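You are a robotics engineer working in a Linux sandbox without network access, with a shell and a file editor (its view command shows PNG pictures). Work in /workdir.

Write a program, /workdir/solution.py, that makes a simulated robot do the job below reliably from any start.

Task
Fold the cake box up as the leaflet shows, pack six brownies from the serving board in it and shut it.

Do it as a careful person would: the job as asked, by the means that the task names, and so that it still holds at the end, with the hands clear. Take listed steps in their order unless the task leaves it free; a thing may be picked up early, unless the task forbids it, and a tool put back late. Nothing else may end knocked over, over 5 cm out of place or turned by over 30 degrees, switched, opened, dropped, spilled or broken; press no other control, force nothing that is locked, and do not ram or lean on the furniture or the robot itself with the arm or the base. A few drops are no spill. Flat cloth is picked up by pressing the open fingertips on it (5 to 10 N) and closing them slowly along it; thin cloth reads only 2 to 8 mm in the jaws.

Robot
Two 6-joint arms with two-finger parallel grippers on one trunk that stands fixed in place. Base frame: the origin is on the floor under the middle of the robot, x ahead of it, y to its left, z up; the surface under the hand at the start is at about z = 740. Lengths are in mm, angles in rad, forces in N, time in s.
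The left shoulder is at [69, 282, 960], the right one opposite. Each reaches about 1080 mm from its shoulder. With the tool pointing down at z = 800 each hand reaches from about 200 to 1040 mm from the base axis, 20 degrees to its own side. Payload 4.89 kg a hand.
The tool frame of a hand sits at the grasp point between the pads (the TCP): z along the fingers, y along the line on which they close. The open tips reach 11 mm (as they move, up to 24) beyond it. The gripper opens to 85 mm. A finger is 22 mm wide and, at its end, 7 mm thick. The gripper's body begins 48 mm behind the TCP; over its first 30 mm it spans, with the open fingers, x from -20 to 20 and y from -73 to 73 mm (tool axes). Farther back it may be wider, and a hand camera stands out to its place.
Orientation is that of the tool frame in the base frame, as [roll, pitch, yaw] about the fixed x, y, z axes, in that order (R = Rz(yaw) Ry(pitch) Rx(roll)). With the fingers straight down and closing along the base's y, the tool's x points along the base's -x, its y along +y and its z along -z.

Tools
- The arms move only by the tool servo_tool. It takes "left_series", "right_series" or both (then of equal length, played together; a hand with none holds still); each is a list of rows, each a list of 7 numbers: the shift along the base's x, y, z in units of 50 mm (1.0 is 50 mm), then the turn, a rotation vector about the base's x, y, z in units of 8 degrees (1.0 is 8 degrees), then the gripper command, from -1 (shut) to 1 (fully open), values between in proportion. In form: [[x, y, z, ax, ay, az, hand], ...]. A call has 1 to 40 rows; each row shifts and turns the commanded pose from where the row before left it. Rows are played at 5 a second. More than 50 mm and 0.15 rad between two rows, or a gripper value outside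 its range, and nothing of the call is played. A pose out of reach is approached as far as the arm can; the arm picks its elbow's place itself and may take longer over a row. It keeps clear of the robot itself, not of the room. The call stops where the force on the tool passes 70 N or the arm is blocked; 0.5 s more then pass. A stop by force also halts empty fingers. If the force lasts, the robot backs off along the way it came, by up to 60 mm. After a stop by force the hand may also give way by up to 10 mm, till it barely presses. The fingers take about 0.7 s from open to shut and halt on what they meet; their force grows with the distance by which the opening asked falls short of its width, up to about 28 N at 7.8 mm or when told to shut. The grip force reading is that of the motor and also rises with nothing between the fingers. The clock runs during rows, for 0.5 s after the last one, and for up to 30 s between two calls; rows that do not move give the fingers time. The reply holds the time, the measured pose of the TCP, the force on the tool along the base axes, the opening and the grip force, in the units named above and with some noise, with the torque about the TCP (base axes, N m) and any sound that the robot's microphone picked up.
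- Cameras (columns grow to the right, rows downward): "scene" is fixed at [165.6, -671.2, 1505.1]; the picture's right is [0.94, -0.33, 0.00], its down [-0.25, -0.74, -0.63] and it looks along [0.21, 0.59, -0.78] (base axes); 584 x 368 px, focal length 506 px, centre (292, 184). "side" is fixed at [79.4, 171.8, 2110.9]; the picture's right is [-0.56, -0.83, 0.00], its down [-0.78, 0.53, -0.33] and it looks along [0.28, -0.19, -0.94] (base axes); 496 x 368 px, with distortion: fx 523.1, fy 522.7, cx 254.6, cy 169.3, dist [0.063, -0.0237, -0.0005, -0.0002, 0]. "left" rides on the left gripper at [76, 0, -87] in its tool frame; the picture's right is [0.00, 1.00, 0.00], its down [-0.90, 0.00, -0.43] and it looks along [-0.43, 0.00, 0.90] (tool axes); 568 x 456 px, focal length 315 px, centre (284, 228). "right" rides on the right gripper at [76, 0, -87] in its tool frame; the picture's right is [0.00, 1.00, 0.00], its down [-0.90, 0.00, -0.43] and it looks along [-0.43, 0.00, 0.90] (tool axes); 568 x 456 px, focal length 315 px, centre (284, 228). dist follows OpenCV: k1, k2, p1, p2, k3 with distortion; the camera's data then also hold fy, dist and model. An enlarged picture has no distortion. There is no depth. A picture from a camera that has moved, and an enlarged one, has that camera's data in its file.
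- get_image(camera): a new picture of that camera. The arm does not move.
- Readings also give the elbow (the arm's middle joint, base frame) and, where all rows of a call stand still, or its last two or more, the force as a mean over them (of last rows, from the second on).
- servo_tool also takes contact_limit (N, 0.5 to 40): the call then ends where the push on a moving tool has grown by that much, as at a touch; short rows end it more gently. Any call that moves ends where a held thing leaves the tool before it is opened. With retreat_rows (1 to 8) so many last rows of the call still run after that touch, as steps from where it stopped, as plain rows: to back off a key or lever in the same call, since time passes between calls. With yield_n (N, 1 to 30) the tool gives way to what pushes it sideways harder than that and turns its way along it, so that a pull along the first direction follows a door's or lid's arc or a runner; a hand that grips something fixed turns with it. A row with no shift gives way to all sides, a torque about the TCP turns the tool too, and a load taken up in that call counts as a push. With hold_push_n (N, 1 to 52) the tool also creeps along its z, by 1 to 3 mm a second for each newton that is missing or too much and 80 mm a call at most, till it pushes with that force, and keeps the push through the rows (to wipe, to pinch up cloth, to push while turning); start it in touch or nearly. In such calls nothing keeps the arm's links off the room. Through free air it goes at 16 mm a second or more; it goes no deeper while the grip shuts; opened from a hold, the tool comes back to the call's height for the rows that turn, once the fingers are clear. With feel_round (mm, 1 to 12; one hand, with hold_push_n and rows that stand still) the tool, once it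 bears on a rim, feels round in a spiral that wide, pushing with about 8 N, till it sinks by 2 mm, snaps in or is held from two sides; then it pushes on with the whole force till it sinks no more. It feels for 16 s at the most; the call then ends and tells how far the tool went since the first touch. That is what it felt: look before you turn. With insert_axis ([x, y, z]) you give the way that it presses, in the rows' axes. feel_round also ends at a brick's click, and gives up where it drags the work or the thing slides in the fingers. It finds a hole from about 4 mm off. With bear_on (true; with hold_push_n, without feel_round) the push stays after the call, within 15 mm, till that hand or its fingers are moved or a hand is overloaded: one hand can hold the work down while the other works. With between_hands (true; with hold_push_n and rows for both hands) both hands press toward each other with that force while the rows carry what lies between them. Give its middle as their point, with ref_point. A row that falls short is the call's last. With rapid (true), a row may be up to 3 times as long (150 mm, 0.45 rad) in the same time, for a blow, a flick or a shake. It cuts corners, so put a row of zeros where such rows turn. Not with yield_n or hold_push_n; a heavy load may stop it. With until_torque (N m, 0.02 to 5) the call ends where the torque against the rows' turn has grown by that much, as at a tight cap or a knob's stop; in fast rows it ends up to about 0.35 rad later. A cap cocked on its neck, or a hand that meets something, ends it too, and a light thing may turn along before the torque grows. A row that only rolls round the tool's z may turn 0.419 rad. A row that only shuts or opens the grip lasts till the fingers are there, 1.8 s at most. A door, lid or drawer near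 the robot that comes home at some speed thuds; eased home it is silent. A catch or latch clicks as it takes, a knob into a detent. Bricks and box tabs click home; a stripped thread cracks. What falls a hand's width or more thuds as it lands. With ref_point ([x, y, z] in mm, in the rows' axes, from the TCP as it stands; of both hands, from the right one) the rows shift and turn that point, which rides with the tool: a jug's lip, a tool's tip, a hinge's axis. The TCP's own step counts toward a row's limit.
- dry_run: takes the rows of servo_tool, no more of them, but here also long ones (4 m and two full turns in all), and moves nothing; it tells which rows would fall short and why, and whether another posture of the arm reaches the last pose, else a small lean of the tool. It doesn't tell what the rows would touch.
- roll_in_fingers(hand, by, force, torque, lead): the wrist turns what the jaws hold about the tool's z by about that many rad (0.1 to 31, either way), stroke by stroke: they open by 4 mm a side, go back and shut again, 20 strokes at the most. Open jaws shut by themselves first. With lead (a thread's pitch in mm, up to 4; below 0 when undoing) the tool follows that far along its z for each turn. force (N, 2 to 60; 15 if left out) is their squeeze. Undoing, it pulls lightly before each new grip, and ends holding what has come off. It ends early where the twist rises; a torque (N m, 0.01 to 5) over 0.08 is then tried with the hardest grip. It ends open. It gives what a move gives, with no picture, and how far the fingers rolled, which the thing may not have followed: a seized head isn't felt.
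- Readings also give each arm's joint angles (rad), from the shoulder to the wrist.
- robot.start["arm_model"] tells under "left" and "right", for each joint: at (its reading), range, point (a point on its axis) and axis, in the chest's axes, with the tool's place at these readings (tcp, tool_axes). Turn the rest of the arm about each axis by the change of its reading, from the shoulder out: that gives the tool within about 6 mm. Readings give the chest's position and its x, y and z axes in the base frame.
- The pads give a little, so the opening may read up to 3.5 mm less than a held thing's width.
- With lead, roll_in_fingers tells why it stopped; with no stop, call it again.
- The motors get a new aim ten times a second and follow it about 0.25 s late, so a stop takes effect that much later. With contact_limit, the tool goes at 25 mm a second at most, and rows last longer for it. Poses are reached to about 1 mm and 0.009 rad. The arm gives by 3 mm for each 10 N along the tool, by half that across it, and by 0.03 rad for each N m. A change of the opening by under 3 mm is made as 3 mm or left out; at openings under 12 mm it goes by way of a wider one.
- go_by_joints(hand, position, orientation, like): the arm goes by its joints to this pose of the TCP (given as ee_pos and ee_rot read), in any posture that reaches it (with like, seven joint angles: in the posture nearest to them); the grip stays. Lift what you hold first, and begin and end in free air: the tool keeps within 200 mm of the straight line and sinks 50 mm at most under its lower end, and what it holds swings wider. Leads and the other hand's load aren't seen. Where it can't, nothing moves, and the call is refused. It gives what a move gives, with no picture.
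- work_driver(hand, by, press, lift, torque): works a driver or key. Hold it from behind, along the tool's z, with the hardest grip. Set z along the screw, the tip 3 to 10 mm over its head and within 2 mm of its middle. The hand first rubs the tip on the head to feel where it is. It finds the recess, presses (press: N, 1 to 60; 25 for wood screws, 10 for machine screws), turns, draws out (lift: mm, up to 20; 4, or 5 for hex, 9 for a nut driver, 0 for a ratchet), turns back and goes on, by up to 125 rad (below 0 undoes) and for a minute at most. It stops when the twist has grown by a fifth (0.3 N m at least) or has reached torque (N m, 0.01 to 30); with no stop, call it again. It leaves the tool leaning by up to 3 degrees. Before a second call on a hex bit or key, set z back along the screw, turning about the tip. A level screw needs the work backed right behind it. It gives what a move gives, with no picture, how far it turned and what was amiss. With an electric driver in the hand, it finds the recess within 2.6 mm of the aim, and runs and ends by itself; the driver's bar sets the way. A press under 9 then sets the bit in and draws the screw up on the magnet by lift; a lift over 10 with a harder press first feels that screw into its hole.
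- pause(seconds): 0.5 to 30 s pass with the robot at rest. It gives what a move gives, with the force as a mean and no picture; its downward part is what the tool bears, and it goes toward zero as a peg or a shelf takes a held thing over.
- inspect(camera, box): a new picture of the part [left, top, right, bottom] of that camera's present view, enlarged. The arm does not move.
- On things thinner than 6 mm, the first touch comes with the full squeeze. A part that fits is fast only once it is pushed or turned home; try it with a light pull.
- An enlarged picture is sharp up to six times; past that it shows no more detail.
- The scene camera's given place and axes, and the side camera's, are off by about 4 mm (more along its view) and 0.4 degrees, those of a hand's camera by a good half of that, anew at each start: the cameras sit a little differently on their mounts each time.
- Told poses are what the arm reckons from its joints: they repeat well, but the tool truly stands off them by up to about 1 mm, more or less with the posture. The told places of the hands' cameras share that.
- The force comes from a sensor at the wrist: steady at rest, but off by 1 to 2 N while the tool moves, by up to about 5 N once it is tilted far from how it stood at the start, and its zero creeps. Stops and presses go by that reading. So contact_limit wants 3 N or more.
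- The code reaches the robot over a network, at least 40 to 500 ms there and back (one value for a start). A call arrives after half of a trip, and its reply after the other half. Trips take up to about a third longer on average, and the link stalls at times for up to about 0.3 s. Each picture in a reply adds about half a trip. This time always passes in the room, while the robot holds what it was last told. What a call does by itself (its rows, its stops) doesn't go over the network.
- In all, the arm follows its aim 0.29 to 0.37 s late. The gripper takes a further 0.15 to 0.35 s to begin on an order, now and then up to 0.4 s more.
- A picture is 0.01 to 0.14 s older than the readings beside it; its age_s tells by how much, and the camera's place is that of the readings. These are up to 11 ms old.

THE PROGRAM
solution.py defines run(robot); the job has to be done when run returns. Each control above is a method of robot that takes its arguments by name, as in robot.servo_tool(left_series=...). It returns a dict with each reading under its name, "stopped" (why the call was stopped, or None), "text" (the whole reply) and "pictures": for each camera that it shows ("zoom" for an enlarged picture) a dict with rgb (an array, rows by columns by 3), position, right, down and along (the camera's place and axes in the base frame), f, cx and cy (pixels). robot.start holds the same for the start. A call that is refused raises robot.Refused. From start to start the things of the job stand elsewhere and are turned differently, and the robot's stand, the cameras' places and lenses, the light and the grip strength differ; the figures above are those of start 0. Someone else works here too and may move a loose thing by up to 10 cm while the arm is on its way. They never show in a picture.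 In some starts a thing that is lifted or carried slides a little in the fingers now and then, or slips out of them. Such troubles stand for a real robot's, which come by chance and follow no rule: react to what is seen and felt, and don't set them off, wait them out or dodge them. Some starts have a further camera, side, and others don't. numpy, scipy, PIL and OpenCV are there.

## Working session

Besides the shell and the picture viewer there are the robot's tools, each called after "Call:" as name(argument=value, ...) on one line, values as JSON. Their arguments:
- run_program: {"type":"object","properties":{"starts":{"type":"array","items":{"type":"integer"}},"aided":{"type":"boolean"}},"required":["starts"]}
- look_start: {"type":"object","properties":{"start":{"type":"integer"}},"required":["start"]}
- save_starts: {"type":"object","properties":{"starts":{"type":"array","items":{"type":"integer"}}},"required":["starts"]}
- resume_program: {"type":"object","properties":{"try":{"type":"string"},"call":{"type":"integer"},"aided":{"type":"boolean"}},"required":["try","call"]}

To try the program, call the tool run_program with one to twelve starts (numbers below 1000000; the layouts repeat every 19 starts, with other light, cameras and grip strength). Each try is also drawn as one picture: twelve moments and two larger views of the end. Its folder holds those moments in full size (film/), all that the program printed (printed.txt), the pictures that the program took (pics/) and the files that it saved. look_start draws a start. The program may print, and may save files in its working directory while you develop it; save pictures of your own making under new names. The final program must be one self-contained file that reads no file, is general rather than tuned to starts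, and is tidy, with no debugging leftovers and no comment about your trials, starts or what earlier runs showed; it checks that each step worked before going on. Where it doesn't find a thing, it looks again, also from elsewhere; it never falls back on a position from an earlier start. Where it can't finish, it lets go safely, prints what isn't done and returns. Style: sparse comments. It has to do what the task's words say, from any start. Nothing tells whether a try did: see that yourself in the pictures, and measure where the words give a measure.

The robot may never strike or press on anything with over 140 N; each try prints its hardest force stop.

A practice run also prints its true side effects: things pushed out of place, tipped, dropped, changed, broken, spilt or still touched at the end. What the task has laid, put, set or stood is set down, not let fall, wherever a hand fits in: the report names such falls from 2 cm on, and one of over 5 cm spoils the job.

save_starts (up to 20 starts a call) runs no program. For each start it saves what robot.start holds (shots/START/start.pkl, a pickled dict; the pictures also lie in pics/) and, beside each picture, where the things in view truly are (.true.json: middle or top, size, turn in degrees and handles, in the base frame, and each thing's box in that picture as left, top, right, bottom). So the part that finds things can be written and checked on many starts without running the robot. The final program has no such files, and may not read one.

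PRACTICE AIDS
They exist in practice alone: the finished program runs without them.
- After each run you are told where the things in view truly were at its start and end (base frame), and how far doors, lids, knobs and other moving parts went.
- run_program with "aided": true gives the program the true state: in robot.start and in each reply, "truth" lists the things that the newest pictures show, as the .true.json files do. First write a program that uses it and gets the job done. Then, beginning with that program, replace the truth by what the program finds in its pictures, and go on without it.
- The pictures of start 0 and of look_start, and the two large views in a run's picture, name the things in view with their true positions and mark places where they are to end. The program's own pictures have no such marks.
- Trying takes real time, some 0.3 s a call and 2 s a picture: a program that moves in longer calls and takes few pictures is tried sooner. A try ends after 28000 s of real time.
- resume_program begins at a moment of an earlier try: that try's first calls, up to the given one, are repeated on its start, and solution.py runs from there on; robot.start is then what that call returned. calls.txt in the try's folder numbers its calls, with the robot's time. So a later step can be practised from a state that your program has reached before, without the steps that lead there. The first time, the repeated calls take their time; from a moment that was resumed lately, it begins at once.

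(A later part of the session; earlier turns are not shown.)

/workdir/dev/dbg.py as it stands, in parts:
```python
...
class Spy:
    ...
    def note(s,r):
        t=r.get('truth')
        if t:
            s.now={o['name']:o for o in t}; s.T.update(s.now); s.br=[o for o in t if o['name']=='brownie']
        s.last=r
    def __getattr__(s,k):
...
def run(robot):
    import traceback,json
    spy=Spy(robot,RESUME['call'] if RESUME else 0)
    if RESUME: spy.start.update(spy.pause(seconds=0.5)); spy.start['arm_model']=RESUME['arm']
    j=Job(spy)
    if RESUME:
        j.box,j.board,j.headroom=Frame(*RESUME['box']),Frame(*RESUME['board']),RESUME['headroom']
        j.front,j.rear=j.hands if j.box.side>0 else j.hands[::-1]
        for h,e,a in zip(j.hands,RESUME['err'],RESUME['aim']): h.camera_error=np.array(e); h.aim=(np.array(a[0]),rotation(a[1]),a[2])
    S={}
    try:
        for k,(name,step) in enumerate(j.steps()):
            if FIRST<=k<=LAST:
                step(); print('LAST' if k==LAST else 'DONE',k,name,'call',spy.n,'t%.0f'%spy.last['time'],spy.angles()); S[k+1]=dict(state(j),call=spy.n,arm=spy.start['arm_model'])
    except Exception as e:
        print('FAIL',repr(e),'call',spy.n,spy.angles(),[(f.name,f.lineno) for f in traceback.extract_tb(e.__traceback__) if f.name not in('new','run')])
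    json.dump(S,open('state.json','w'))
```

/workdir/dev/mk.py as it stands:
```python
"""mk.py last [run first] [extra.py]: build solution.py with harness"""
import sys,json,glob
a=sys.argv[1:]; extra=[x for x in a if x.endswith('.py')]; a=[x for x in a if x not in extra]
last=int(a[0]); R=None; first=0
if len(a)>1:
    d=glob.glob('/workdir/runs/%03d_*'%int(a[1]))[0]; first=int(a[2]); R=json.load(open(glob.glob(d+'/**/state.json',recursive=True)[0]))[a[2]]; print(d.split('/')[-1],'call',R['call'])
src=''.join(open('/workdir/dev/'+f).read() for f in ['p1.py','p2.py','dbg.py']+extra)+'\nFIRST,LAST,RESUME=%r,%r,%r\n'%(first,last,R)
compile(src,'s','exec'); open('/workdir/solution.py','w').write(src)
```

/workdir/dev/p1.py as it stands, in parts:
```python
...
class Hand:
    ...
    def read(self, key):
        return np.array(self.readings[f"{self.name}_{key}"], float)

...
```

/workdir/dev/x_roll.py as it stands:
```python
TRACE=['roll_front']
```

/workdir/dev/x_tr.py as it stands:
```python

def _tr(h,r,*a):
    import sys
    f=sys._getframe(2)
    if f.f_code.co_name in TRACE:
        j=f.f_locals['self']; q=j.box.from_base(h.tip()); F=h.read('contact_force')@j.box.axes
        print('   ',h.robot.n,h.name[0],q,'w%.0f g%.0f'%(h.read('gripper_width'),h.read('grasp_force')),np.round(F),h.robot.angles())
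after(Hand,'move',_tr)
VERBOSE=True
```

Call:
run_program(starts=[0,1,8,9], aided=true)

```text
start 0: the program ran to its end; ended at 31 s after 16 calls; force stops 0; side effects: none; picture: runs/047_start0/film.png
truly, at the start (base frame, mm): cake box middle [374.0, -56.0, 742.0], turned 175.0 degrees; brownie middle [551.0, 113.0, 759.0], turned -96.0 degrees; cake box inside top [373.0, -57.0, 743.0], turned 175.0 degrees; brownie middle [552.0, 40.0, 759.0], turned -91.0 degrees; brownie middle [551.0, 185.0, 759.0], turned -89.0 degrees; brownie middle [545.0, -175.0, 759.0], turned -90.0 degrees; brownie middle [544.0, -31.0, 759.0], turned -87.0 degrees; brownie middle [544.0, -103.0, 759.0], turned -94.0 degrees; fir tree middle [649.0, 438.0, 790.0], turned -90.0 degrees; fence panel middle [605.0, 438.0, 766.0], turned -90.0 degrees; snowman head middle [553.0, 413.0, 767.0], turned -90.0 degrees; snowman body middle [553.0, 463.0, 766.0], turned -90.0 degrees; fir tree middle [649.0, 532.0, 790.0], turned -90.0 degrees; candy stick middle [553.0, 511.0, 776.0], turned -90.0 degrees; leaflet middle [737.0, -6.0, 873.0], turned -89.0 degrees; slotted rack middle [565.0, 485.0, 750.0], turned -90.0 degrees
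truly, at the end (base frame, mm): cake box middle [374.0, -56.0, 742.0], turned 175.0 degrees; brownie middle [551.0, 113.0, 759.0], turned -96.0 degrees; cake box inside top [373.0, -57.0, 743.0], turned 175.0 degrees; brownie middle [552.0, 40.0, 759.0], turned -91.0 degrees; brownie middle [551.0, 185.0, 759.0], turned -89.0 degrees; brownie middle [545.0, -175.0, 759.0], turned -90.0 degrees; brownie middle [544.0, -31.0, 759.0], turned -87.0 degrees; brownie middle [544.0, -103.0, 759.0], turned -94.0 degrees; cake box back wall middle [364.0, -162.0, 742.0], turned to -0.1 degrees (shut 90.0, open 0.0); cake box left side middle [474.0, -65.0, 742.0], turned to -0.0 degrees (shut 90.0, open 0.0); cake box right side middle [273.0, -47.0, 742.0], turned to -0.0 degrees (shut 90.0, open 0.0); cake box left back ear middle [465.0, -170.0, 742.0], turned to 0.0 degrees (shut 90.0, open 0.0); cake box right back ear middle [264.0, -152.0, 742.0], turned to 0.0 degrees (shut 90.0, open 0.0); cake box front wall middle [383.0, 50.0, 742.0], turned to -0.0 degrees (shut 90.0, open 0.0); cake box wall top middle [385.0, 73.0, 742.0], turned to 0.0 degrees (shut 90.0, open 0.0); cake box left front ear middle [484.0, 42.0, 742.0], turned to -0.0 degrees (shut 90.0, open 0.0)
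truly, parts that move: cake box left back ear turns from 90 (shut) to 0 (open) degrees: 0 at the start, 0 to 0 on the way, 0 at the end; cake box left lid wing turns from 90 (shut) to 0 (open) degrees: 0 at the start, 0 to 0 on the way, 0 at the end; cake box left side turns from 90 (shut) to 0 (open) degrees: -0 at the start, -0 to -0 on the way, -0 at the end; cake box inner wall turns from 90 (shut) to 0 (open) degrees: 0 at the start, 0 to 0 on the way, 0 at the end; cake box lid flap turns from 90 (shut) to 0 (open) degrees: -0 at the start, -0 to -0 on the way, -0 at the end; cake box lid turns from 90 (shut) to 0 (open) degrees: 0.1 at the start, 0.1 to 0.1 on the way, 0.1 at the end; cake box back wall turns from 90 (shut) to 0 (open) degrees: -0.1 at the start, -0.1 to -0.1 on the way, -0.1 at the end; cake box right back ear turns from 90 (shut) to 0 (open) degrees: 0 at the start, 0 to 0 on the way, 0 at the end
FAIL KeyError('time') call 16  []

start 1: the program ran to its end; ended at 35 s after 16 calls; force stops 0; side effects: none; picture: runs/047_start1/film.png
truly, at the start (base frame, mm): cake box middle [567.0, 21.0, 742.0], turned -50.0 degrees; brownie middle [810.0, 8.0, 759.0], turned -135.0 degrees; cake box inside top [569.0, 22.0, 743.0], turned -50.0 degrees; brownie middle [623.0, -212.0, 759.0], turned -129.0 degrees; brownie middle [854.0, 64.0, 759.0], turned -128.0 degrees; brownie middle [713.0, -99.0, 759.0], turned -126.0 degrees; brownie middle [765.0, -49.0, 759.0], turned -130.0 degrees; brownie middle [668.0, -156.0, 759.0], turned -133.0 degrees; cake box left back ear middle [584.0, 166.0, 742.0], turned to 0.0 degrees (shut 90.0, open 0.0); cake box left side middle [503.0, 99.0, 742.0], turned to -0.0 degrees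 (shut 90.0, open 0.0); cake box right front ear middle [549.0, -125.0, 742.0], turned to -0.0 degrees (shut 90.0, open 0.0); leaflet middle [820.0, -332.0, 873.0], turned -131.0 degrees; cake box back wall middle [649.0, 89.0, 742.0], turned to -0.1 degrees (shut 90.0, open 0.0); cake box left lid wing middle [670.0, 225.0, 741.0], turned to 0.0 degrees (shut 90.0, open 0.0); cake box left front ear middle [420.0, 30.0, 742.0], turned to -0.0 degrees (shut 90.0, open 0.0); cake box lid middle [727.0, 153.0, 741.0], turned to 0.1 degrees (shut 90.0, open 0.0)
truly, at the end (base frame, mm): cake box middle [567.0, 21.0, 742.0], turned -50.0 degrees; brownie middle [810.0, 8.0, 759.0], turned -135.0 degrees; cake box inside top [569.0, 22.0, 743.0], turned -50.0 degrees; brownie middle [623.0, -212.0, 759.0], turned -129.0 degrees; brownie middle [854.0, 64.0, 759.0], turned -128.0 degrees; brownie middle [713.0, -99.0, 759.0], turned -126.0 degrees; brownie middle [765.0, -49.0, 759.0], turned -130.0 degrees; brownie middle [668.0, -156.0, 759.0], turned -133.0 degrees; cake box back wall middle [649.0, 89.0, 742.0], turned to -0.1 degrees (shut 90.0, open 0.0); cake box right side middle [632.0, -57.0, 742.0], turned to -0.0 degrees (shut 90.0, open 0.0); cake box left side middle [503.0, 99.0, 742.0], turned to -0.0 degrees (shut 90.0, open 0.0); cake box right back ear middle [713.0, 10.0, 742.0], turned to 0.0 degrees (shut 90.0, open 0.0); cake box left back ear middle [584.0, 166.0, 742.0], turned to 0.0 degrees (shut 90.0, open 0.0); cake box front wall middle [485.0, -47.0, 742.0], turned to -0.0 degrees (shut 90.0, open 0.0); cake box wall top middle [468.0, -61.0, 742.0], turned to 0.0 degrees (shut 90.0, open 0.0); cake box right front ear middle [549.0, -125.0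, 742.0], turned to -0.0 degrees (shut 90.0, open 0.0)
truly, parts that move: cake box left back ear turns from 90 (shut) to 0 (open) degrees: 0 at the start, 0 to 0 on the way, 0 at the end; cake box left side turns from 90 (shut) to 0 (open) degrees: -0 at the start, -0 to -0 on the way, -0 at the end; cake box right front ear turns from 90 (shut) to 0 (open) degrees: -0 at the start, -0 to -0 on the way, -0 at the end; cake box back wall turns from 90 (shut) to 0 (open) degrees: -0.1 at the start, -0.1 to -0.1 on the way, -0.1 at the end; cake box left lid wing turns from 90 (shut) to 0 (open) degrees: 0 at the start, 0 to 0 on the way, 0 at the end; cake box left front ear turns from 90 (shut) to 0 (open) degrees: -0 at the start, -0 to -0 on the way, -0 at the end; cake box lid turns from 90 (shut) to 0 (open) degrees: 0.1 at the start, 0.1 to 0.1 on the way, 0.1 at the end; cake box inner wall turns from 90 (shut) to 0 (open) degrees: 0 at the start, 0 to 0 on the way, 0 at the end
FAIL KeyError('time') call 16  []

start 8: the program ran to its end; ended at 33 s after 16 calls; force stops 0; side effects: none; picture: runs/047_start8/film.png
truly, at the start (base frame, mm): cake box middle [618.0, 30.0, 741.0], turned 125.0 degrees; brownie middle [895.0, 16.0, 759.0], turned -133.0 degrees; cake box inside top [616.0, 29.0, 743.0], turned 125.0 degrees; brownie middle [845.0, -36.0, 759.0], turned -140.0 degrees; brownie middle [739.0, -134.0, 759.0], turned -131.0 degrees; brownie middle [639.0, -238.0, 759.0], turned -134.0 degrees; brownie middle [795.0, -88.0, 759.0], turned -135.0 degrees; brownie middle [689.0, -186.0, 759.0], turned -138.0 degrees; cake box right front ear middle [649.0, 174.0, 741.0], turned to 0.0 degrees (shut 90.0, open 0.0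); cake box right side middle [560.0, 113.0, 741.0], turned to 0.0 degrees (shut 90.0, open 0.0); cake box front wall middle [705.0, 90.0, 741.0], turned to -0.0 degrees (shut 90.0, open 0.0); cake box wall top middle [724.0, 103.0, 741.0], turned to 0.0 degrees (shut 90.0, open 0.0); cake box inner wall middle [742.0, 116.0, 741.0], turned to 0.0 degrees (shut 90.0, open 0.0); cake box left lid wing middle [497.0, -165.0, 741.0], turned to 0.0 degrees (shut 90.0, open 0.0); cake box right back ear middle [473.0, 53.0, 741.0], turned to 0.0 degrees (shut 90.0, open 0.0); cake box left front ear middle [763.0, 8.0, 741.0], turned to 0.0 degrees (shut 90.0, open 0.0)
truly, at the end (base frame, mm): cake box middle [618.0, 30.0, 741.0], turned 125.0 degrees; brownie middle [895.0, 16.0, 759.0], turned -133.0 degrees; cake box inside top [616.0, 29.0, 743.0], turned 125.0 degrees; brownie middle [845.0, -36.0, 759.0], turned -140.0 degrees; brownie middle [739.0, -134.0, 759.0], turned -131.0 degrees; brownie middle [639.0, -238.0, 759.0], turned -134.0 degrees; brownie middle [795.0, -88.0, 759.0], turned -135.0 degrees; brownie middle [689.0, -186.0, 759.0], turned -138.0 degrees; cake box back wall middle [530.0, -31.0, 741.0], turned to -0.0 degrees (shut 90.0, open 0.0); cake box left side middle [675.0, -54.0, 741.0], turned to 0.0 degrees (shut 90.0, open 0.0); cake box right side middle [560.0, 113.0, 741.0], turned to 0.0 degrees (shut 90.0, open 0.0); cake box left back ear middle [588.0, -113.0, 741.0], turned to 0.0 degrees (shut 90.0, open 0.0); cake box right back ear middle [473.0, 53.0, 741.0], turned to 0.0 degrees (shut 90.0, open 0.0); cake box front wall middle [705.0, 90.0, 741.0], turned to -0.0 degrees (shut 90.0, open 0.0); cake box wall top middle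 [724.0, 103.0, 741.0], turned to 0.0 degrees (shut 90.0, open 0.0); cake box left front ear middle [763.0, 8.0, 741.0], turned to 0.0 degrees (shut 90.0, open 0.0)
truly, parts that move: cake box right front ear turns from 90 (shut) to 0 (open) degrees: 0 at the start, 0 to 0 on the way, 0 at the end; cake box right side turns from 90 (shut) to 0 (open) degrees: 0 at the start, 0 to 0 on the way, 0 at the end; cake box front wall turns from 90 (shut) to 0 (open) degrees: -0 at the start, -0 to -0 on the way, -0 at the end; cake box wall top turns from 90 (shut) to 0 (open) degrees: 0 at the start, 0 to 0 on the way, 0 at the end; cake box inner wall turns from 90 (shut) to 0 (open) degrees: 0 at the start, 0 to 0 on the way, 0 at the end; cake box left lid wing turns from 90 (shut) to 0 (open) degrees: 0 at the start, 0 to 0 on the way, 0 at the end; cake box right back ear turns from 90 (shut) to 0 (open) degrees: 0 at the start, 0 to 0 on the way, 0 at the end; cake box left front ear turns from 90 (shut) to 0 (open) degrees: 0 at the start, 0 to 0 on the way, 0 at the end
FAIL KeyError('time') call 16  []

start 9: the program ran to its end; ended at 31 s after 16 calls; force stops 0; side effects: none; picture: runs/047_start9/film.png
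truly, at the start (base frame, mm): cake box middle [500.0, 1.0, 741.0], turned 141.0 degrees; brownie middle [531.0, -291.0, 759.0], turned -136.0 degrees; cake box inside top [499.0, 0.0, 743.0], turned 141.0 degrees; brownie middle [692.0, -147.0, 759.0], turned -137.0 degrees; brownie middle [583.0, -240.0, 759.0], turned -140.0 degrees; brownie middle [796.0, -47.0, 759.0], turned -135.0 degrees; brownie middle [744.0, -97.0, 759.0], turned -142.0 degrees; brownie middle [634.0, -190.0, 759.0], turned -133.0 degrees; leaflet middle [807.0, -335.0, 873.0], turned -140.0 degrees; cake box wall top middle [582.0, 101.0, 741.0], turned to 0.0 degrees (shut 90.0, open 0.0); cake box front wall middle [568.0, 84.0, 741.0], turned to -0.0 degrees (shut 90.0, open 0.0); cake box inner wall middle [596.0, 119.0, 741.0], turned to 0.0 degrees (shut 90.0, open 0.0); cake box right front ear middle [490.0, 148.0, 741.0], turned to 0.0 degrees (shut 90.0, open 0.0); cake box right side middle [422.0, 65.0, 741.0], turned to 0.0 degrees (shut 90.0, open 0.0); cake box left front ear middle [646.0, 21.0, 741.0], turned to 0.0 degrees (shut 90.0, open 0.0); cake box left side middle [579.0, -63.0, 741.0], turned to 0.0 degrees (shut 90.0, open 0.0)
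truly, at the end (base frame, mm): cake box middle [500.0, 1.0, 741.0], turned 141.0 degrees; brownie middle [531.0, -291.0, 759.0], turned -136.0 degrees; cake box inside top [499.0, 0.0, 743.0], turned 141.0 degrees; brownie middle [692.0, -147.0, 759.0], turned -137.0 degrees; brownie middle [583.0, -240.0, 759.0], turned -140.0 degrees; brownie middle [796.0, -47.0, 759.0], turned -135.0 degrees; brownie middle [744.0, -97.0, 759.0], turned -142.0 degrees; brownie middle [634.0, -190.0, 759.0], turned -133.0 degrees; cake box back wall middle [433.0, -81.0, 741.0], turned to -0.0 degrees (shut 90.0, open 0.0); cake box left side middle [579.0, -63.0, 741.0], turned to 0.0 degrees (shut 90.0, open 0.0); cake box right side middle [422.0, 65.0, 741.0], turned to 0.0 degrees (shut 90.0, open 0.0); cake box left back ear middle [511.0, -144.0, 741.0], turned to 0.0 degrees (shut 90.0, open 0.0); cake box right back ear middle [355.0, -16.0, 741.0], turned to 0.0 degrees (shut 90.0, open 0.0); cake box front wall middle [568.0, 84.0, 741.0], turned to -0.0 degrees (shut 90.0, open 0.0); cake box wall top middle [582.0, 101.0, 741.0], turned to 0.0 degrees (shut 90.0, open 0.0); cake box lid middle [369.0, -159.0, 741.0], turned to 0.0 degrees (shut 90.0, open 0.0)
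truly, parts that move: cake box wall top turns from 90 (shut) to 0 (open) degrees: 0 at the start, 0 to 0 on the way, 0 at the end; cake box front wall turns from 90 (shut) to 0 (open) degrees: -0 at the start, -0 to -0 on the way, -0 at the end; cake box inner wall turns from 90 (shut) to 0 (open) degrees: 0 at the start, 0 to 0 on the way, 0 at the end; cake box right front ear turns from 90 (shut) to 0 (open) degrees: 0 at the start, 0 to 0 on the way, 0 at the end; cake box right side turns from 90 (shut) to 0 (open) degrees: 0 at the start, 0 to 0 on the way, 0 at the end; cake box left front ear turns from 90 (shut) to 0 (open) degrees: 0 at the start, 0 to 0 on the way, 0 at the end; cake box left side turns from 90 (shut) to 0 (open) degrees: 0 at the start, 0 to 0 on the way, 0 at the end; light switch rocker turns from -7 (shut) to 7 (open) degrees: 7 at the start, 7 to 7 on the way, 7 at the end
FAIL KeyError('time') call 16  []
```

```bash
cd /workdir/dev; python - <<'E'
s=open('dbg.py').read()
s=s.replace("s.last=r","s.last=r; s.t=r.get('time',getattr(s,'t',0))").replace("spy.last['time']","spy.t")
open('dbg.py','w').write(s)
E
python mk.py 7; cat /workdir/runs/047_start*/log.txt
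```

```text
  loc 5 r [ 2.8 -4.6] 0.4 f36 
  cal r [ 1.4 -1.2  4.9] [ 3.3 -1.5 -1.5] [ 0.2 -0.8] -0.1
  loc 12 l [-0.2 -1.6] 0.1 f83 
  cal l [-1.  -1.1 -1.8] [0.3 0.7 0.5] [-2.  -1.7] 0.2
FAIL KeyError('time') call 16  []
  loc 5 l [-0.1 -2.3] 0.4 f56 
  cal l [-2.7  1.4 -2.9] [0.2 2.8 1.7] [ 0.6 -1.4] 0.3
  loc 12 r [-1.4  3.4] 0.3 f84 
  cal r [1.6 2.  1.9] [1.4 0.6 0. ] [0.2 0.9] 0.3
FAIL KeyError('time') call 16  []
  loc 5 r [ 1.6 -2.1] 0.3 f90 
  cal r [ 1.1 -0.6 -1.3] [ 1.8 -1.1 -0.9] [-0.5 -2.2] 0.2
  loc 12 l [-0.5  1.2] 0.5 f85 
  cal l [-0.1 -0.  -1.4] [-0.6 -1.4 -0.7] [-0.3  0.2] 0.3
FAIL KeyError('time') call 16  []
  loc 5 r [ 2.2 -1.9] 0.2 f71 
  cal r [ 3.4 -0.3 -0.8] [ 3.2 -1.6 -1.5] [-0.8  0. ] 0.1
  loc 12 l [-2.5 -4. ] 0.2 f49 
  cal l [ 1.8  0.4 -5.3] [-2.6 -0.4 -0.5] [ 0.7 -0.1] 0.1
FAIL KeyError('time') call 16  []
```

Call:
run_program(starts=[0,1,8,9], aided=true)

```text
start 0: the program ran to its end; ended at 321 s after 117 calls; force stops 0; side effects: brownie box is still touched; picture: runs/048_start0/film.png
truly, at the start (base frame, mm): cake box middle [374.0, -56.0, 742.0], turned 175.0 degrees; brownie middle [551.0, 113.0, 759.0], turned -96.0 degrees; cake box inside top [373.0, -57.0, 743.0], turned 175.0 degrees; brownie middle [552.0, 40.0, 759.0], turned -91.0 degrees; brownie middle [551.0, 185.0, 759.0], turned -89.0 degrees; brownie middle [545.0, -175.0, 759.0], turned -90.0 degrees; brownie middle [544.0, -31.0, 759.0], turned -87.0 degrees; brownie middle [544.0, -103.0, 759.0], turned -94.0 degrees; fir tree middle [649.0, 438.0, 790.0], turned -90.0 degrees; fence panel middle [605.0, 438.0, 766.0], turned -90.0 degrees; snowman head middle [553.0, 413.0, 767.0], turned -90.0 degrees; snowman body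 middle [553.0, 463.0, 766.0], turned -90.0 degrees; fir tree middle [649.0, 532.0, 790.0], turned -90.0 degrees; candy stick middle [553.0, 511.0, 776.0], turned -90.0 degrees; leaflet middle [737.0, -6.0, 873.0], turned -89.0 degrees; slotted rack middle [565.0, 485.0, 750.0], turned -90.0 degrees
truly, at the end (base frame, mm): cake box middle [354.0, 59.0, 741.0], turned -180.0 degrees; brownie middle [551.0, 113.0, 759.0], turned -96.0 degrees; cake box inside top [354.0, 57.0, 743.0], turned -180.0 degrees; brownie middle [552.0, 40.0, 759.0], turned -91.0 degrees; brownie middle [551.0, 185.0, 759.0], turned -89.0 degrees; brownie middle [545.0, -175.0, 759.0], turned -90.0 degrees; brownie middle [544.0, -31.0, 759.0], turned -87.0 degrees; brownie middle [544.0, -103.0, 759.0], turned -94.0 degrees; cake box back wall middle [354.0, -47.0, 742.0], turned to 0.6 degrees (shut 90.0, open 0.0); cake box inner wall middle [353.0, 154.0, 789.0], turned to 69.8 degrees (shut 90.0, open 0.0); cake box right back ear middle [291.0, -28.0, 764.0], turned to 80.9 degrees (shut 90.0, open 0.0); cake box left back ear middle [418.0, -28.0, 764.0], turned to 79.9 degrees (shut 90.0, open 0.0); cake box wall top middle [353.0, 170.0, 776.0], turned to 27.3 degrees (shut 90.0, open 0.0); cake box front wall middle [353.0, 158.0, 757.0], turned to 52.2 degrees (shut 90.0, open 0.0); cake box right side middle [269.0, 59.0, 761.0], turned to 79.3 degrees (shut 90.0, open 0.0); cake box right front ear middle [292.0, 145.0, 765.0], turned to 82.5 degrees (shut 90.0, open 0.0)
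truly, parts that move: cake box left back ear turns from 90 (shut) to 0 (open) degrees: 0 at the start, -32.6 to 155 on the way, 79.9 at the end; cake box left lid wing turns from 90 (shut) to 0 (open) degrees: 0 at the start, 0 to 0 on the way, 0 at the end; cake box left side turns from 90 (shut) to 0 (open) degrees: -0 at the start, -0 to 148.6 on the way, 78.2 at the end; cake box lid flap turns from 90 (shut) to 0 (open) degrees: -0 at the start, -0 to -0 on the way, -0 at the end; cake box lid turns from 90 (shut) to 0 (open) degrees: 0.1 at the start, -0.4 to 0.2 on the way, -0.4 at the end; cake box back wall turns from 90 (shut) to 0 (open) degrees: -0.1 at the start, -0.4 to 0.6 on the way, 0.6 at the end; cake box right back ear turns from 90 (shut) to 0 (open) degrees: 0 at the start, -31.9 to 156.5 on the way, 80.9 at the end; cake box right lid wing turns from 90 (shut) to 0 (open) degrees: 0 at the start, 0 to 0 on the way, 0 at the end
FAIL Stuck('the tabs did not click into their slots') call 117 bw=1 fw=52 inw=70 Lbe=80 Rbe=81 Rfe=82 Rs=79 wtop=27 [('roll_front', 772)]

start 1: the program ran to its end; ended at 370 s after 127 calls; force stops 0; side effects: brownie box is still touched; picture: runs/048_start1/film.png
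truly, at the start (base frame, mm): cake box middle [567.0, 21.0, 742.0], turned -50.0 degrees; brownie middle [810.0, 8.0, 759.0], turned -135.0 degrees; cake box inside top [569.0, 22.0, 743.0], turned -50.0 degrees; brownie middle [623.0, -212.0, 759.0], turned -129.0 degrees; brownie middle [854.0, 64.0, 759.0], turned -128.0 degrees; brownie middle [713.0, -99.0, 759.0], turned -126.0 degrees; brownie middle [765.0, -49.0, 759.0], turned -130.0 degrees; brownie middle [668.0, -156.0, 759.0], turned -133.0 degrees; cake box left back ear middle [584.0, 166.0, 742.0], turned to 0.0 degrees (shut 90.0, open 0.0); cake box left side middle [503.0, 99.0, 742.0], turned to -0.0 degrees (shut 90.0, open 0.0); cake box right front ear middle [549.0, -125.0, 742.0], turned to -0.0 degrees (shut 90.0, open 0.0); leaflet middle [820.0, -332.0, 873.0], turned -131.0 degrees; cake box back wall middle [649.0, 89.0, 742.0], turned to -0.1 degrees (shut 90.0, open 0.0); cake box left lid wing middle [670.0, 225.0, 741.0], turned to 0.0 degrees (shut 90.0, open 0.0); cake box left front ear middle [420.0, 30.0, 742.0], turned to -0.0 degrees (shut 90.0, open 0.0); cake box lid middle [727.0, 153.0, 741.0], turned to 0.1 degrees (shut 90.0, open 0.0)
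truly, at the end (base frame, mm): cake box middle [594.0, 53.0, 741.0], turned -41.0 degrees; brownie middle [810.0, 8.0, 759.0], turned -135.0 degrees; cake box inside top [595.0, 54.0, 743.0], turned -41.0 degrees; brownie middle [623.0, -212.0, 759.0], turned -129.0 degrees; brownie middle [854.0, 64.0, 759.0], turned -128.0 degrees; brownie middle [713.0, -99.0, 759.0], turned -126.0 degrees; brownie middle [765.0, -49.0, 759.0], turned -130.0 degrees; brownie middle [668.0, -156.0, 759.0], turned -133.0 degrees; cake box back wall middle [664.0, 132.0, 742.0], turned to 0.6 degrees (shut 90.0, open 0.0); cake box right back ear middle [698.0, 76.0, 764.0], turned to 81.2 degrees (shut 90.0, open 0.0); cake box left back ear middle [604.0, 159.0, 764.0], turned to 81.7 degrees (shut 90.0, open 0.0); cake box inner wall middle [534.0, -15.0, 785.0], turned to 40.3 degrees (shut 90.0, open 0.0); cake box wall top middle [521.0, -30.0, 775.0], turned to 67.1 degrees (shut 90.0, open 0.0); cake box front wall middle [528.0, -22.0, 757.0], turned to 50.9 degrees (shut 90.0, open 0.0); cake box right side middle [657.0, -3.0, 761.0], turned to 82.0 degrees (shut 90.0, open 0.0); cake box left side middle [530.0, 108.0, 761.0], turned to 80.6 degrees (shut 90.0, open 0.0)
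truly, parts that move: cake box left back ear turns from 90 (shut) to 0 (open) degrees: 0 at the start, -33.4 to 157.3 on the way, 81.7 at the end; cake box left side turns from 90 (shut) to 0 (open) degrees: -0 at the start, -0 to 148.7 on the way, 80.6 at the end; cake box right front ear turns from 90 (shut) to 0 (open) degrees: -0 at the start, -39.5 to 153.7 on the way, 89.4 at the end; cake box back wall turns from 90 (shut) to 0 (open) degrees: -0.1 at the start, -0.1 to 0.6 on the way, 0.6 at the end; cake box left lid wing turns from 90 (shut) to 0 (open) degrees: 0 at the start, 0 to 0 on the way, 0 at the end; cake box left front ear turns from 90 (shut) to 0 (open) degrees: -0 at the start, -33.4 to 154.9 on the way, 89.4 at the end; cake box lid turns from 90 (shut) to 0 (open) degrees: 0.1 at the start, -0.4 to 0.1 on the way, -0.3 at the end; cake box inner wall turns from 90 (shut) to 0 (open) degrees: 0 at the start, 0 to 74.2 on the way, 40.3 at the end
FAIL Stuck('the tabs did not click into their slots') call 127 bw=1 fw=51 inw=40 Lbe=82 Ls=81 Rbe=81 Rs=82 wtop=67 [('roll_front', 772)]

start 8: the program ran to its end; ended at 330 s after 117 calls; force stops 0; side effects: brownie box is still touched; picture: runs/048_start8/film.png
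truly, at the start (base frame, mm): cake box middle [618.0, 30.0, 741.0], turned 125.0 degrees; brownie middle [895.0, 16.0, 759.0], turned -133.0 degrees; cake box inside top [616.0, 29.0, 743.0], turned 125.0 degrees; brownie middle [845.0, -36.0, 759.0], turned -140.0 degrees; brownie middle [739.0, -134.0, 759.0], turned -131.0 degrees; brownie middle [639.0, -238.0, 759.0], turned -134.0 degrees; brownie middle [795.0, -88.0, 759.0], turned -135.0 degrees; brownie middle [689.0, -186.0, 759.0], turned -138.0 degrees; cake box right front ear middle [649.0, 174.0, 741.0], turned to 0.0 degrees (shut 90.0, open 0.0); cake box right side middle [560.0, 113.0, 741.0], turned to 0.0 degrees (shut 90.0, open 0.0); cake box front wall middle [705.0, 90.0, 741.0], turned to -0.0 degrees (shut 90.0, open 0.0); cake box wall top middle [724.0, 103.0, 741.0], turned to 0.0 degrees (shut 90.0, open 0.0); cake box inner wall middle [742.0, 116.0, 741.0], turned to 0.0 degrees (shut 90.0, open 0.0); cake box left lid wing middle [497.0, -165.0, 741.0], turned to 0.0 degrees (shut 90.0, open 0.0); cake box right back ear middle [473.0, 53.0, 741.0], turned to 0.0 degrees (shut 90.0, open 0.0); cake box left front ear middle [763.0, 8.0, 741.0], turned to 0.0 degrees (shut 90.0, open 0.0)
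truly, at the end (base frame, mm): cake box middle [679.0, 78.0, 741.0], turned 136.0 degrees; brownie middle [895.0, 16.0, 759.0], turned -133.0 degrees; cake box inside top [677.0, 77.0, 743.0], turned 136.0 degrees; brownie middle [845.0, -36.0, 759.0], turned -140.0 degrees; brownie middle [739.0, -134.0, 759.0], turned -131.0 degrees; brownie middle [639.0, -238.0, 759.0], turned -134.0 degrees; brownie middle [795.0, -88.0, 759.0], turned -135.0 degrees; brownie middle [689.0, -186.0, 759.0], turned -138.0 degrees; cake box back wall middle [604.0, 2.0, 741.0], turned to 0.5 degrees (shut 90.0, open 0.0); cake box left back ear middle [663.0, -29.0, 765.0], turned to 79.5 degrees (shut 90.0, open 0.0); cake box inner wall middle [742.0, 143.0, 786.0], turned to 36.0 degrees (shut 90.0, open 0.0); cake box right back ear middle [572.0, 60.0, 764.0], turned to 79.0 degrees (shut 90.0, open 0.0); cake box wall top middle [755.0, 157.0, 775.0], turned to 67.3 degrees (shut 90.0, open 0.0); cake box front wall middle [748.0, 149.0, 757.0], turned to 50.6 degrees (shut 90.0, open 0.0); cake box left side middle [740.0, 19.0, 761.0], turned to 78.8 degrees (shut 90.0, open 0.0); cake box right front ear middle [696.0, 183.0, 765.0], turned to 80.8 degrees (shut 90.0, open 0.0)
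truly, parts that move: cake box right front ear turns from 90 (shut) to 0 (open) degrees: 0 at the start, -39 to 156.2 on the way, 80.8 at the end; cake box right side turns from 90 (shut) to 0 (open) degrees: 0 at the start, 0 to 150.3 on the way, 78.6 at the end; cake box front wall turns from 90 (shut) to 0 (open) degrees: -0 at the start, -0.1 to 88.7 on the way, 50.6 at the end; cake box wall top turns from 90 (shut) to 0 (open) degrees: 0 at the start, 0 to 131.9 on the way, 67.3 at the end; cake box inner wall turns from 90 (shut) to 0 (open) degrees: 0 at the start, -0.1 to 66.7 on the way, 36 at the end; cake box left lid wing turns from 90 (shut) to 0 (open) degrees: 0 at the start, 0 to 0.1 on the way, 0.1 at the end; cake box right back ear turns from 90 (shut) to 0 (open) degrees: 0 at the start, -39 to 153.2 on the way, 79 at the end; cake box left front ear turns from 90 (shut) to 0 (open) degrees: 0 at the start, -24.8 to 153.9 on the way, 89.4 at the end
FAIL Stuck('the tabs did not click into their slots') call 117 fw=51 inw=36 Lbe=80 Ls=79 Rbe=79 Rfe=81 wtop=67 [('roll_front', 772)]

start 9: the program ran to its end; ended at 322 s after 117 calls; force stops 0; side effects: brownie box is still touched; picture: runs/048_start9/film.png
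truly, at the start (base frame, mm): cake box middle [500.0, 1.0, 741.0], turned 141.0 degrees; brownie middle [531.0, -291.0, 759.0], turned -136.0 degrees; cake box inside top [499.0, 0.0, 743.0], turned 141.0 degrees; brownie middle [692.0, -147.0, 759.0], turned -137.0 degrees; brownie middle [583.0, -240.0, 759.0], turned -140.0 degrees; brownie middle [796.0, -47.0, 759.0], turned -135.0 degrees; brownie middle [744.0, -97.0, 759.0], turned -142.0 degrees; brownie middle [634.0, -190.0, 759.0], turned -133.0 degrees; leaflet middle [807.0, -335.0, 873.0], turned -140.0 degrees; cake box wall top middle [582.0, 101.0, 741.0], turned to 0.0 degrees (shut 90.0, open 0.0); cake box front wall middle [568.0, 84.0, 741.0], turned to -0.0 degrees (shut 90.0, open 0.0); cake box inner wall middle [596.0, 119.0, 741.0], turned to 0.0 degrees (shut 90.0, open 0.0); cake box right front ear middle [490.0, 148.0, 741.0], turned to 0.0 degrees (shut 90.0, open 0.0); cake box right side middle [422.0, 65.0, 741.0], turned to 0.0 degrees (shut 90.0, open 0.0); cake box left front ear middle [646.0, 21.0, 741.0], turned to 0.0 degrees (shut 90.0, open 0.0); cake box left side middle [579.0, -63.0, 741.0], turned to 0.0 degrees (shut 90.0, open 0.0)
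truly, at the end (base frame, mm): cake box middle [658.0, 94.0, 741.0], turned 133.0 degrees; brownie middle [531.0, -291.0, 759.0], turned -136.0 degrees; cake box inside top [657.0, 92.0, 743.0], turned 133.0 degrees; brownie middle [692.0, -147.0, 759.0], turned -137.0 degrees; brownie middle [583.0, -240.0, 759.0], turned -140.0 degrees; brownie middle [796.0, -47.0, 759.0], turned -135.0 degrees; brownie middle [744.0, -97.0, 759.0], turned -142.0 degrees; brownie middle [634.0, -190.0, 759.0], turned -133.0 degrees; cake box back wall middle [580.0, 21.0, 741.0], turned to 0.5 degrees (shut 90.0, open 0.0); cake box inner wall middle [725.0, 155.0, 787.0], turned to 32.2 degrees (shut 90.0, open 0.0); cake box right back ear middle [552.0, 81.0, 764.0], turned to 80.9 degrees (shut 90.0, open 0.0); cake box left back ear middle [638.0, -13.0, 765.0], turned to 79.7 degrees (shut 90.0, open 0.0); cake box wall top middle [738.0, 168.0, 775.0], turned to 67.7 degrees (shut 90.0, open 0.0); cake box front wall middle [731.0, 161.0, 757.0], turned to 51.4 degrees (shut 90.0, open 0.0); cake box right side middle [600.0, 156.0, 761.0], turned to 80.3 degrees (shut 90.0, open 0.0); cake box left front ear middle [764.0, 107.0, 765.0], turned to 81.8 degrees (shut 90.0, open 0.0)
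truly, parts that move: cake box wall top turns from 90 (shut) to 0 (open) degrees: 0 at the start, 0 to 132.4 on the way, 67.7 at the end; cake box front wall turns from 90 (shut) to 0 (open) degrees: -0 at the start, -0.2 to 90.4 on the way, 51.4 at the end; cake box inner wall turns from 90 (shut) to 0 (open) degrees: 0 at the start, -1.6 to 60.5 on the way, 32.2 at the end; cake box right front ear turns from 90 (shut) to 0 (open) degrees: 0 at the start, -40.4 to 155.3 on the way, 89.4 at the end; cake box right side turns from 90 (shut) to 0 (open) degrees: 0 at the start, 0 to 150.7 on the way, 80.3 at the end; cake box left front ear turns from 90 (shut) to 0 (open) degrees: 0 at the start, -23.4 to 158.1 on the way, 81.8 at the end; cake box left side turns from 90 (shut) to 0 (open) degrees: 0 at the start, 0 to 145.2 on the way, 77.5 at the end; light switch rocker turns from -7 (shut) to 7 (open) degrees: 7 at the start, 7 to 7 on the way, 7 at the end
FAIL Stuck('the tabs did not click into their slots') call 117 fw=51 inw=32 Lbe=80 Lfe=82 Rbe=81 Rs=80 wtop=68 [('roll_front', 772)]
```

```bash
cd /workdir/dev; cat ../runs/048_start8/log.txt; grep -l "roll\|click" ../runs/04[45]*/printed.txt; grep -A26 "DONE 2" ../runs/045*/printed.txt ../runs/044*/printed.txt | cut -d- -f2- | cut -c1-130 | head -40; head -30 ../runs/045*/printed.txt | cut -c1-130; ls ../runs/048_start8
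```

```text
  loc 5 r [ 1.5 -1.9] 0.3 f89 
  cal r [ 1.3 -0.4 -1.3] [ 1.8 -1.3 -0.9] [-0.3 -2.1] 0.2
  loc 12 l [-0.5  1.1] 0.5 f85 
  cal l [-0.1  0.  -1.5] [-0.3 -1.5 -0.6] [-0.4  0. ] 0.3
DONE 0 finding the things call 16 t33 
  loc 23 l [-0.3  0.6] 0.2 f48 Lbe=1
  panel 31 True Lbe=1 Rbe=-26 Rfe=-26 Rs=80
  loc 33 l [-0.9  1.3] -0.2 f47 Lbe=1 Rbe=-26 Rs=80
  loc 37 l [-0.4  1.7] -0.1 f104 Lbe=1 Rbe=-26 Rfe=-26 Rs=80
  loc 45 l [-0.7  1.2] -0.1 f110 Lbe=1 Rbe=-26 Rfe=-26 Rs=80
  loc 52 l [-0.6  1.3] 0.0 f84 Lbe=1 Rbe=-26 Rfe=-26 Rs=80
  panel 60 True Lbe=-11 Lfe=-11 Ls=78 Rbe=-26 Rfe=-26 Rs=80
  loc 62 l [-0.4  0.6] 0.4 f64 Lbe=-11 Ls=78 Rbe=-26 Rfe=-26 Rs=80
DONE 1 the sides call 63 t166 Lbe=-11 Ls=78 Rbe=-26 Rfe=-26 Rs=80
  loc 70 r [-0.8 -2. ] 0.4 f52 Lfe=-11 Ls=78 Rfe=-26 Rs=80
  ear 73 Lbe=80 Lfe=-11 Ls=74 Rfe=-26 Rs=80
  ear 76 Lfe=-11 Ls=74 Rbe=79 Rfe=-26 Rs=78
  loc 84 l [-0.4  1.3] 0.3 f19 Lbe=80 Ls=74 Rbe=79 Rs=78
  ear 87 Lbe=80 Ls=74 Rbe=79 Rfe=81 Rs=76
  ear 92 Lbe=80 Lfe=80 Ls=75 Rbe=79 Rs=80
DONE 2 the ears call 94 t264 Lbe=80 Lfe=80 Ls=79 Rbe=79 Rs=80
  loc 96 l [-0.1  0.7] 0.3 f34 Lbe=80 Lfe=80 Ls=79 Rbe=79 Rfe=81 Rs=80
  STOP 111 stopped in row 5 (left hand): the held thing left the tool; the commanded pose is now the measured one
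  STOP 112 stopped in row 9 (left hand): the held thing left the tool; the commanded pose is now the measured one
FAIL Stuck('the tabs did not click into their slots') call 117 fw=51 inw=36 Lbe=80 Ls=79 Rbe=79 Rfe=81 wtop=67 [('roll_front', 772)]
../runs/044_start2/printed.txt
../runs/044_start2/printed.txt:DONE 2 the ears call 99 Lbe=79 Lfe=79 Ls=79 Rbe=80 Rs=80
  loc 101 l [-2.2  0.9] -0.2 f34 Lbe=79 Lfe=79 Ls=79 Rbe=80 Rfe=81 Rs=80
    105 l [  -0.1 -187.7    1. ] w0 g27 [ 0. -0. -0.] inw=-1 Lbe=79 Ls=79 Rbe=80 Rs=80 wtop=10
    106 l [   0.3 -113.1   23.2] w0 g24 [ 0. -4.  2.] fw=6 inw=9 Lbe=79 Lfe=87 Rbe=79 Rfe=87 wtop=131
    107 l [   0.8 -155.1   -0.1] w0 g27 [-0.  0. -0.] inw=2 Lbe=79 Lfe=79 Rbe=79 Rfe=81 wtop=66
    108 l [   0.8 -107.1   32.6] w0 g24 [ 0. -4.  1.] fw=74 inw=2 Lbe=79 Lfe=85 Rbe=79 Rfe=85 wtop=67
    109 l [   0.3 -187.8   89. ] w0 g27 [-0.  1. -1.] fw=35 inw=2 Lbe=79 Ls=77 Rbe=79 Rs=78 wtop=66
    110 l [   1.1 -144.3   91.5] w84 g0 [-2.  3.  1.] fw=35 inw=1 Lbe=79 Ls=77 Rbe=79 Rs=78 wtop=66
    111 l [  1.2 -64.6  57.6] w85 g3 [-3. -2.  0.] fw=71 inw=1 Lbe=79 Lfe=83 Rbe=79 Rfe=84 wtop=66
    112 l [  1.4 -77.7  42.8] w41 g1 [-2.  1.  2.] fw=78 inw=1 Lbe=79 Lfe=88 Rbe=79 Rfe=87 wtop=64
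    113 l [  1.2 -74.9  37.9] w39 g2 [-2.  1.  6.] fw=79 inw=7 Lbe=79 Lfe=98 Rbe=79 Rfe=95 wtop=77
    114 l [  1.2 -72.7  31.8] w39 g0 [-2. -1.  4.] fw=84 inw=7 Lbe=79 Lfe=107 Rbe=79 Rfe=103 wtop=90
    115 l [  1.1 -72.5  29.7] w37 g4 [ 1.  1. 14.] fw=84 inw=10 Lbe=79 Lfe=107 Rbe=79 Rfe=104 wtop=94
    116 l [  0.9 -72.1  29.9] w33 g12 [ 6.  5. 28.] fw=84 inw=26 Lbe=79 Lfe=105 Rbe=79 Rfe=102 wtop=85
  STOP 117 stopped in row 5 (left hand): the held thing left the tool; the commanded pose is now the measured one
    117 l [  1.7 -75.3  10.8] w24 g1 [-0.  2.  1.] fw=88 inw=77 Lbe=79 Lfe=89 Rbe=79 Rfe=89 wtop=78
    118 l [  0.2 -77.4   7.6] w19 g1 [1. 1. 1.] fw=88 inw=82 Lbe=79 Lfe=89 Rbe=79 Rfe=89 wtop=83
    119 l [ -0.1 -79.    7.9] w16 g16 [1. 9. 5.] fw=89 inw=94 Lbe=79 Lfe=89 Rbe=79 Rfe=89 wtop=75
    120 l [ -0.  -82.1   7.9] w9 g28 [2. 3. 6.] fw=90 inw=108 Lbe=79 Lfe=90 Rbe=79 Rfe=90 wtop=72
   121 heard: click, click
    121 l [ -0.2 -83.1   5.7] w30 g0 [ 0. -0. -0.] fw=89 inw=98 Lbe=79 Lfe=90 Rbe=79 Rfe=90 wtop=81
    122 l [  0.  -82.9  89.9] w30 g0 [-0. -0. -1.] fw=89 inw=98 Lbe=79 Ls=88 Rbe=79 Rs=88 wtop=81
DONE 3 the front wall call 123 fw=89 inw=98 Lbe=79 Rbe=79 Rfe=90 Rs=88 wtop=81
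  loc 127 r [-0.8 -1. ] -0.3 f52 Lbe=79 Ls=88 Rbe=79
DONE 4 the back wall call 140 fw=89 inw=99 Lbe=82 Lfe=90 Rbe=82 Rfe=90 wtop=80
  loc 147 r [-1.4 -1.1] -0.3 f42 bw=34 Lbe=82 Rbe=82 Rlidwg=1 Rs=88
  panel 155 True bw=34 Lbe=82 Llidwg=90 Rbe=82 Rlidwg=1 Rs=88
  panel 163 True bw=34 Lbe=82 Llidwg=90 Ls=88 Rbe=82 Rlidwg=90
  panel 171 True bw=34 Lbe=82 Llidwg=90 Ls=88 lidflap=46 Rbe=82 Rlidwg=90
DONE 5 the lid's wings and flap call 174 bw=31 Lbe=81 Llidwg=90 Ls=88 lid=-1 Rbe=81 Rlidwg=90 Rs=88
  loc 177 l [-1.2  0.4] 0.6 f32 fw=89 inw=99 Lbe=81 Lfe=90 Ls=88 Rfe=90 Rs=88 wtop=80
  loc 191 l [-1.1  0.2] 0.7 f32 fw=89 inw=99 Lbe=81 Lfe=90 Ls=88 Rfe=90 Rs=88 wtop=80
  loc 205 l [-1.3  0.3] 0.7 f32 fw=89 inw=99 Lbe=81 Lfe=90 Ls=88 Rfe=90 Rs=88 wtop=80
  loc 219 l [-1.1  0.3] 0.6 f30 fw=89 inw=99 Lbe=81 Lfe=90 Ls=88 Rfe=90 Rs=88 wtop=80
FAIL Stuck('no more brownies are to be seen') call 219 [('pack', 881)]
calls.txt
film
film.png
log.txt
pics
printed.txt
solution.py
state.json
```

```bash
cd /workdir/dev; python mk.py 3 48 3 x_tr.py x_roll.py 2>&1 | tail -1; sed -i 's|d=glob.glob(.*)\[0\]; first|d=glob.glob("/workdir/runs/%03d_start%s"%(int(a[1].split(":")[0]),(a[1].split(":")+["*"])[1]))[0]; first|' mk.py; python mk.py 3 48:8 3 x_tr.py x_roll.py
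```

```text
048_start8 call 94
048_start8 call 94
```

Call:
resume_program(try="048_start8", call=94, aided=true)

```text
start 8: the program ran to its end; ended at 331 s after 24 calls; force stops 0; side effects: brownie box is still touched; picture: runs/049_start8/film.png
truly, at the start (base frame, mm): cake box middle [618.0, 30.0, 741.0], turned 125.0 degrees; brownie middle [895.0, 16.0, 759.0], turned -133.0 degrees; cake box inside top [616.0, 29.0, 743.0], turned 125.0 degrees; brownie middle [845.0, -36.0, 759.0], turned -140.0 degrees; brownie middle [739.0, -134.0, 759.0], turned -131.0 degrees; brownie middle [639.0, -238.0, 759.0], turned -134.0 degrees; brownie middle [795.0, -88.0, 759.0], turned -135.0 degrees; brownie middle [689.0, -186.0, 759.0], turned -138.0 degrees; cake box right front ear middle [649.0, 174.0, 741.0], turned to 0.0 degrees (shut 90.0, open 0.0); cake box right side middle [560.0, 113.0, 741.0], turned to 0.0 degrees (shut 90.0, open 0.0); cake box front wall middle [705.0, 90.0, 741.0], turned to -0.0 degrees (shut 90.0, open 0.0); cake box wall top middle [724.0, 103.0, 741.0], turned to 0.0 degrees (shut 90.0, open 0.0); cake box inner wall middle [742.0, 116.0, 741.0], turned to 0.0 degrees (shut 90.0, open 0.0); cake box left lid wing middle [497.0, -165.0, 741.0], turned to 0.0 degrees (shut 90.0, open 0.0); cake box right back ear middle [473.0, 53.0, 741.0], turned to 0.0 degrees (shut 90.0, open 0.0); cake box left front ear middle [763.0, 8.0, 741.0], turned to 0.0 degrees (shut 90.0, open 0.0)
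truly, at the end (base frame, mm): cake box middle [679.0, 78.0, 741.0], turned 136.0 degrees; brownie middle [895.0, 16.0, 759.0], turned -133.0 degrees; cake box inside top [677.0, 77.0, 743.0], turned 136.0 degrees; brownie middle [845.0, -36.0, 759.0], turned -140.0 degrees; brownie middle [739.0, -134.0, 759.0], turned -131.0 degrees; brownie middle [639.0, -238.0, 759.0], turned -134.0 degrees; brownie middle [795.0, -88.0, 759.0], turned -135.0 degrees; brownie middle [689.0, -186.0, 759.0], turned -138.0 degrees; cake box back wall middle [604.0, 2.0, 741.0], turned to 0.6 degrees (shut 90.0, open 0.0); cake box inner wall middle [742.0, 143.0, 787.0], turned to 34.1 degrees (shut 90.0, open 0.0); cake box left back ear middle [663.0, -29.0, 765.0], turned to 79.5 degrees (shut 90.0, open 0.0); cake box right back ear middle [572.0, 60.0, 764.0], turned to 79.0 degrees (shut 90.0, open 0.0); cake box wall top middle [755.0, 156.0, 775.0], turned to 67.3 degrees (shut 90.0, open 0.0); cake box front wall middle [748.0, 149.0, 757.0], turned to 50.7 degrees (shut 90.0, open 0.0); cake box left front ear middle [784.0, 97.0, 765.0], turned to 79.5 degrees (shut 90.0, open 0.0); cake box left side middle [740.0, 18.0, 761.0], turned to 78.8 degrees (shut 90.0, open 0.0)
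truly, parts that move: cake box right front ear turns from 90 (shut) to 0 (open) degrees: 0 at the start, -39 to 156.2 on the way, 89.4 at the end; cake box right side turns from 90 (shut) to 0 (open) degrees: 0 at the start, 0 to 150.3 on the way, 78.6 at the end; cake box front wall turns from 90 (shut) to 0 (open) degrees: -0 at the start, -0.1 to 89.6 on the way, 50.7 at the end; cake box wall top turns from 90 (shut) to 0 (open) degrees: 0 at the start, 0 to 131.8 on the way, 67.3 at the end; cake box inner wall turns from 90 (shut) to 0 (open) degrees: 0 at the start, -0.2 to 63.7 on the way, 34.1 at the end; cake box left lid wing turns from 90 (shut) to 0 (open) degrees: 0 at the start, 0 to 0.1 on the way, 0.1 at the end; cake box right back ear turns from 90 (shut) to 0 (open) degrees: 0 at the start, -39 to 153.2 on the way, 79 at the end; cake box left front ear turns from 90 (shut) to 0 (open) degrees: 0 at the start, -24.8 to 153.9 on the way, 79.5 at the end
  loc 97 l [-0.1  0.7] 0.3 f34 Lbe=80 Lfe=80 Ls=79 Rbe=79 Rfe=81 Rs=80
    101 l [  -0.4 -188.3    1.1] w0 g21 [ 0. -0.  0.] Lbe=80 Ls=79 Rbe=79 Rs=80 wtop=19
    102 l [  -0.6 -113.5   23. ] w0 g16 [ 0. -4.  2.] fw=5 inw=9 Lbe=80 Lfe=88 Rbe=79 Rfe=88 wtop=132
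    103 l [  -0.7 -155.6    1. ] w0 g21 [0. 0. 0.] inw=2 Lbe=80 Lfe=80 Rbe=79 Rfe=81 wtop=67
    104 l [  -0.7 -107.4   33.3] w0 g16 [ 1. -4.  2.] fw=75 inw=2 Lbe=80 Lfe=85 Rbe=79 Rfe=86 wtop=66
    105 l [   0.4 -187.7   89.6] w0 g21 [-0. -0. -0.] fw=36 inw=1 Lbe=80 Ls=77 Rbe=79 Rs=79 wtop=66
    106 l [   0.9 -137.5   83.5] w85 g0 [-2. -1.  1.] fw=36 inw=1 Lbe=80 Ls=77 Rbe=79 Rfe=81 wtop=66
    107 l [ -0.  -65.1  57.8] w85 g2 [-3. -6.  2.] fw=73 inw=1 Lbe=80 Lfe=84 Rbe=79 Rfe=85 wtop=66
    108 l [ -0.6 -78.7  43.2] w41 g1 [-3. -3.  3.] fw=81 inw=3 Lbe=80 Lfe=91 Rbe=79 Rfe=89 wtop=60
    109 l [ -0.5 -74.5  38.2] w40 g2 [-2. -2.  6.] fw=85 inw=10 Lbe=80 Lfe=102 Rbe=79 Rfe=95 wtop=69
    110 l [ -0.4 -73.   31.9] w39 g1 [-1. -2.  5.] fw=88 inw=8 Lbe=80 Lfe=110 Rbe=79 Rfe=98 wtop=86
    111 l [ -0.5 -72.1  30.2] w37 g5 [ 2.  1. 16.] fw=90 inw=10 Lbe=80 Lfe=111 Rbe=79 Rfe=99 wtop=90
    112 l [ -0.9 -71.9  30.3] w34 g9 [ 5.  7. 28.] fw=90 inw=20 Lbe=80 Lfe=109 Rbe=79 Rfe=95 wtop=86
    113 l [ -0.7 -75.3  12.1] w25 g2 [ 0. -0.  5.] fw=88 inw=52 Lbe=80 Lfe=89 Rbe=79 Rfe=89 wtop=98
    114 l [ -0.9 -76.7  10.4] w22 g8 [1. 5. 9.] fw=88 inw=59 Lbe=80 Lfe=89 Rbe=79 Rfe=89 wtop=98
    115 l [ -1.  -77.2  10.2] w22 g24 [ 3. 12. 14.] fw=88 inw=62 Lbe=80 Lfe=89 Rbe=79 Rfe=89 wtop=95
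    116 l [ -1.  -77.7  10.1] w21 g22 [ 3. 13. 15.] fw=88 inw=64 Lbe=80 Lfe=89 Rbe=79 Rfe=89 wtop=94
    117 l [ -1.  -81.4   7. ] w32 g3 [-1.  5.  7.] bw=1 fw=88 inw=62 Lbe=80 Lfe=89 Rbe=79 Rfe=89 wtop=95
    118 l [ -1.1 -83.2  89.9] w30 g0 [ 0.  0. -0.] bw=1 fw=51 inw=34 Lbe=80 Lfe=80 Ls=79 Rbe=79 wtop=67
FAIL Stuck('the tabs did not click into their slots') call 118 bw=1 fw=51 inw=34 Lbe=80 Lfe=80 Ls=79 Rbe=79 wtop=67 [('roll_front', 772)]
```

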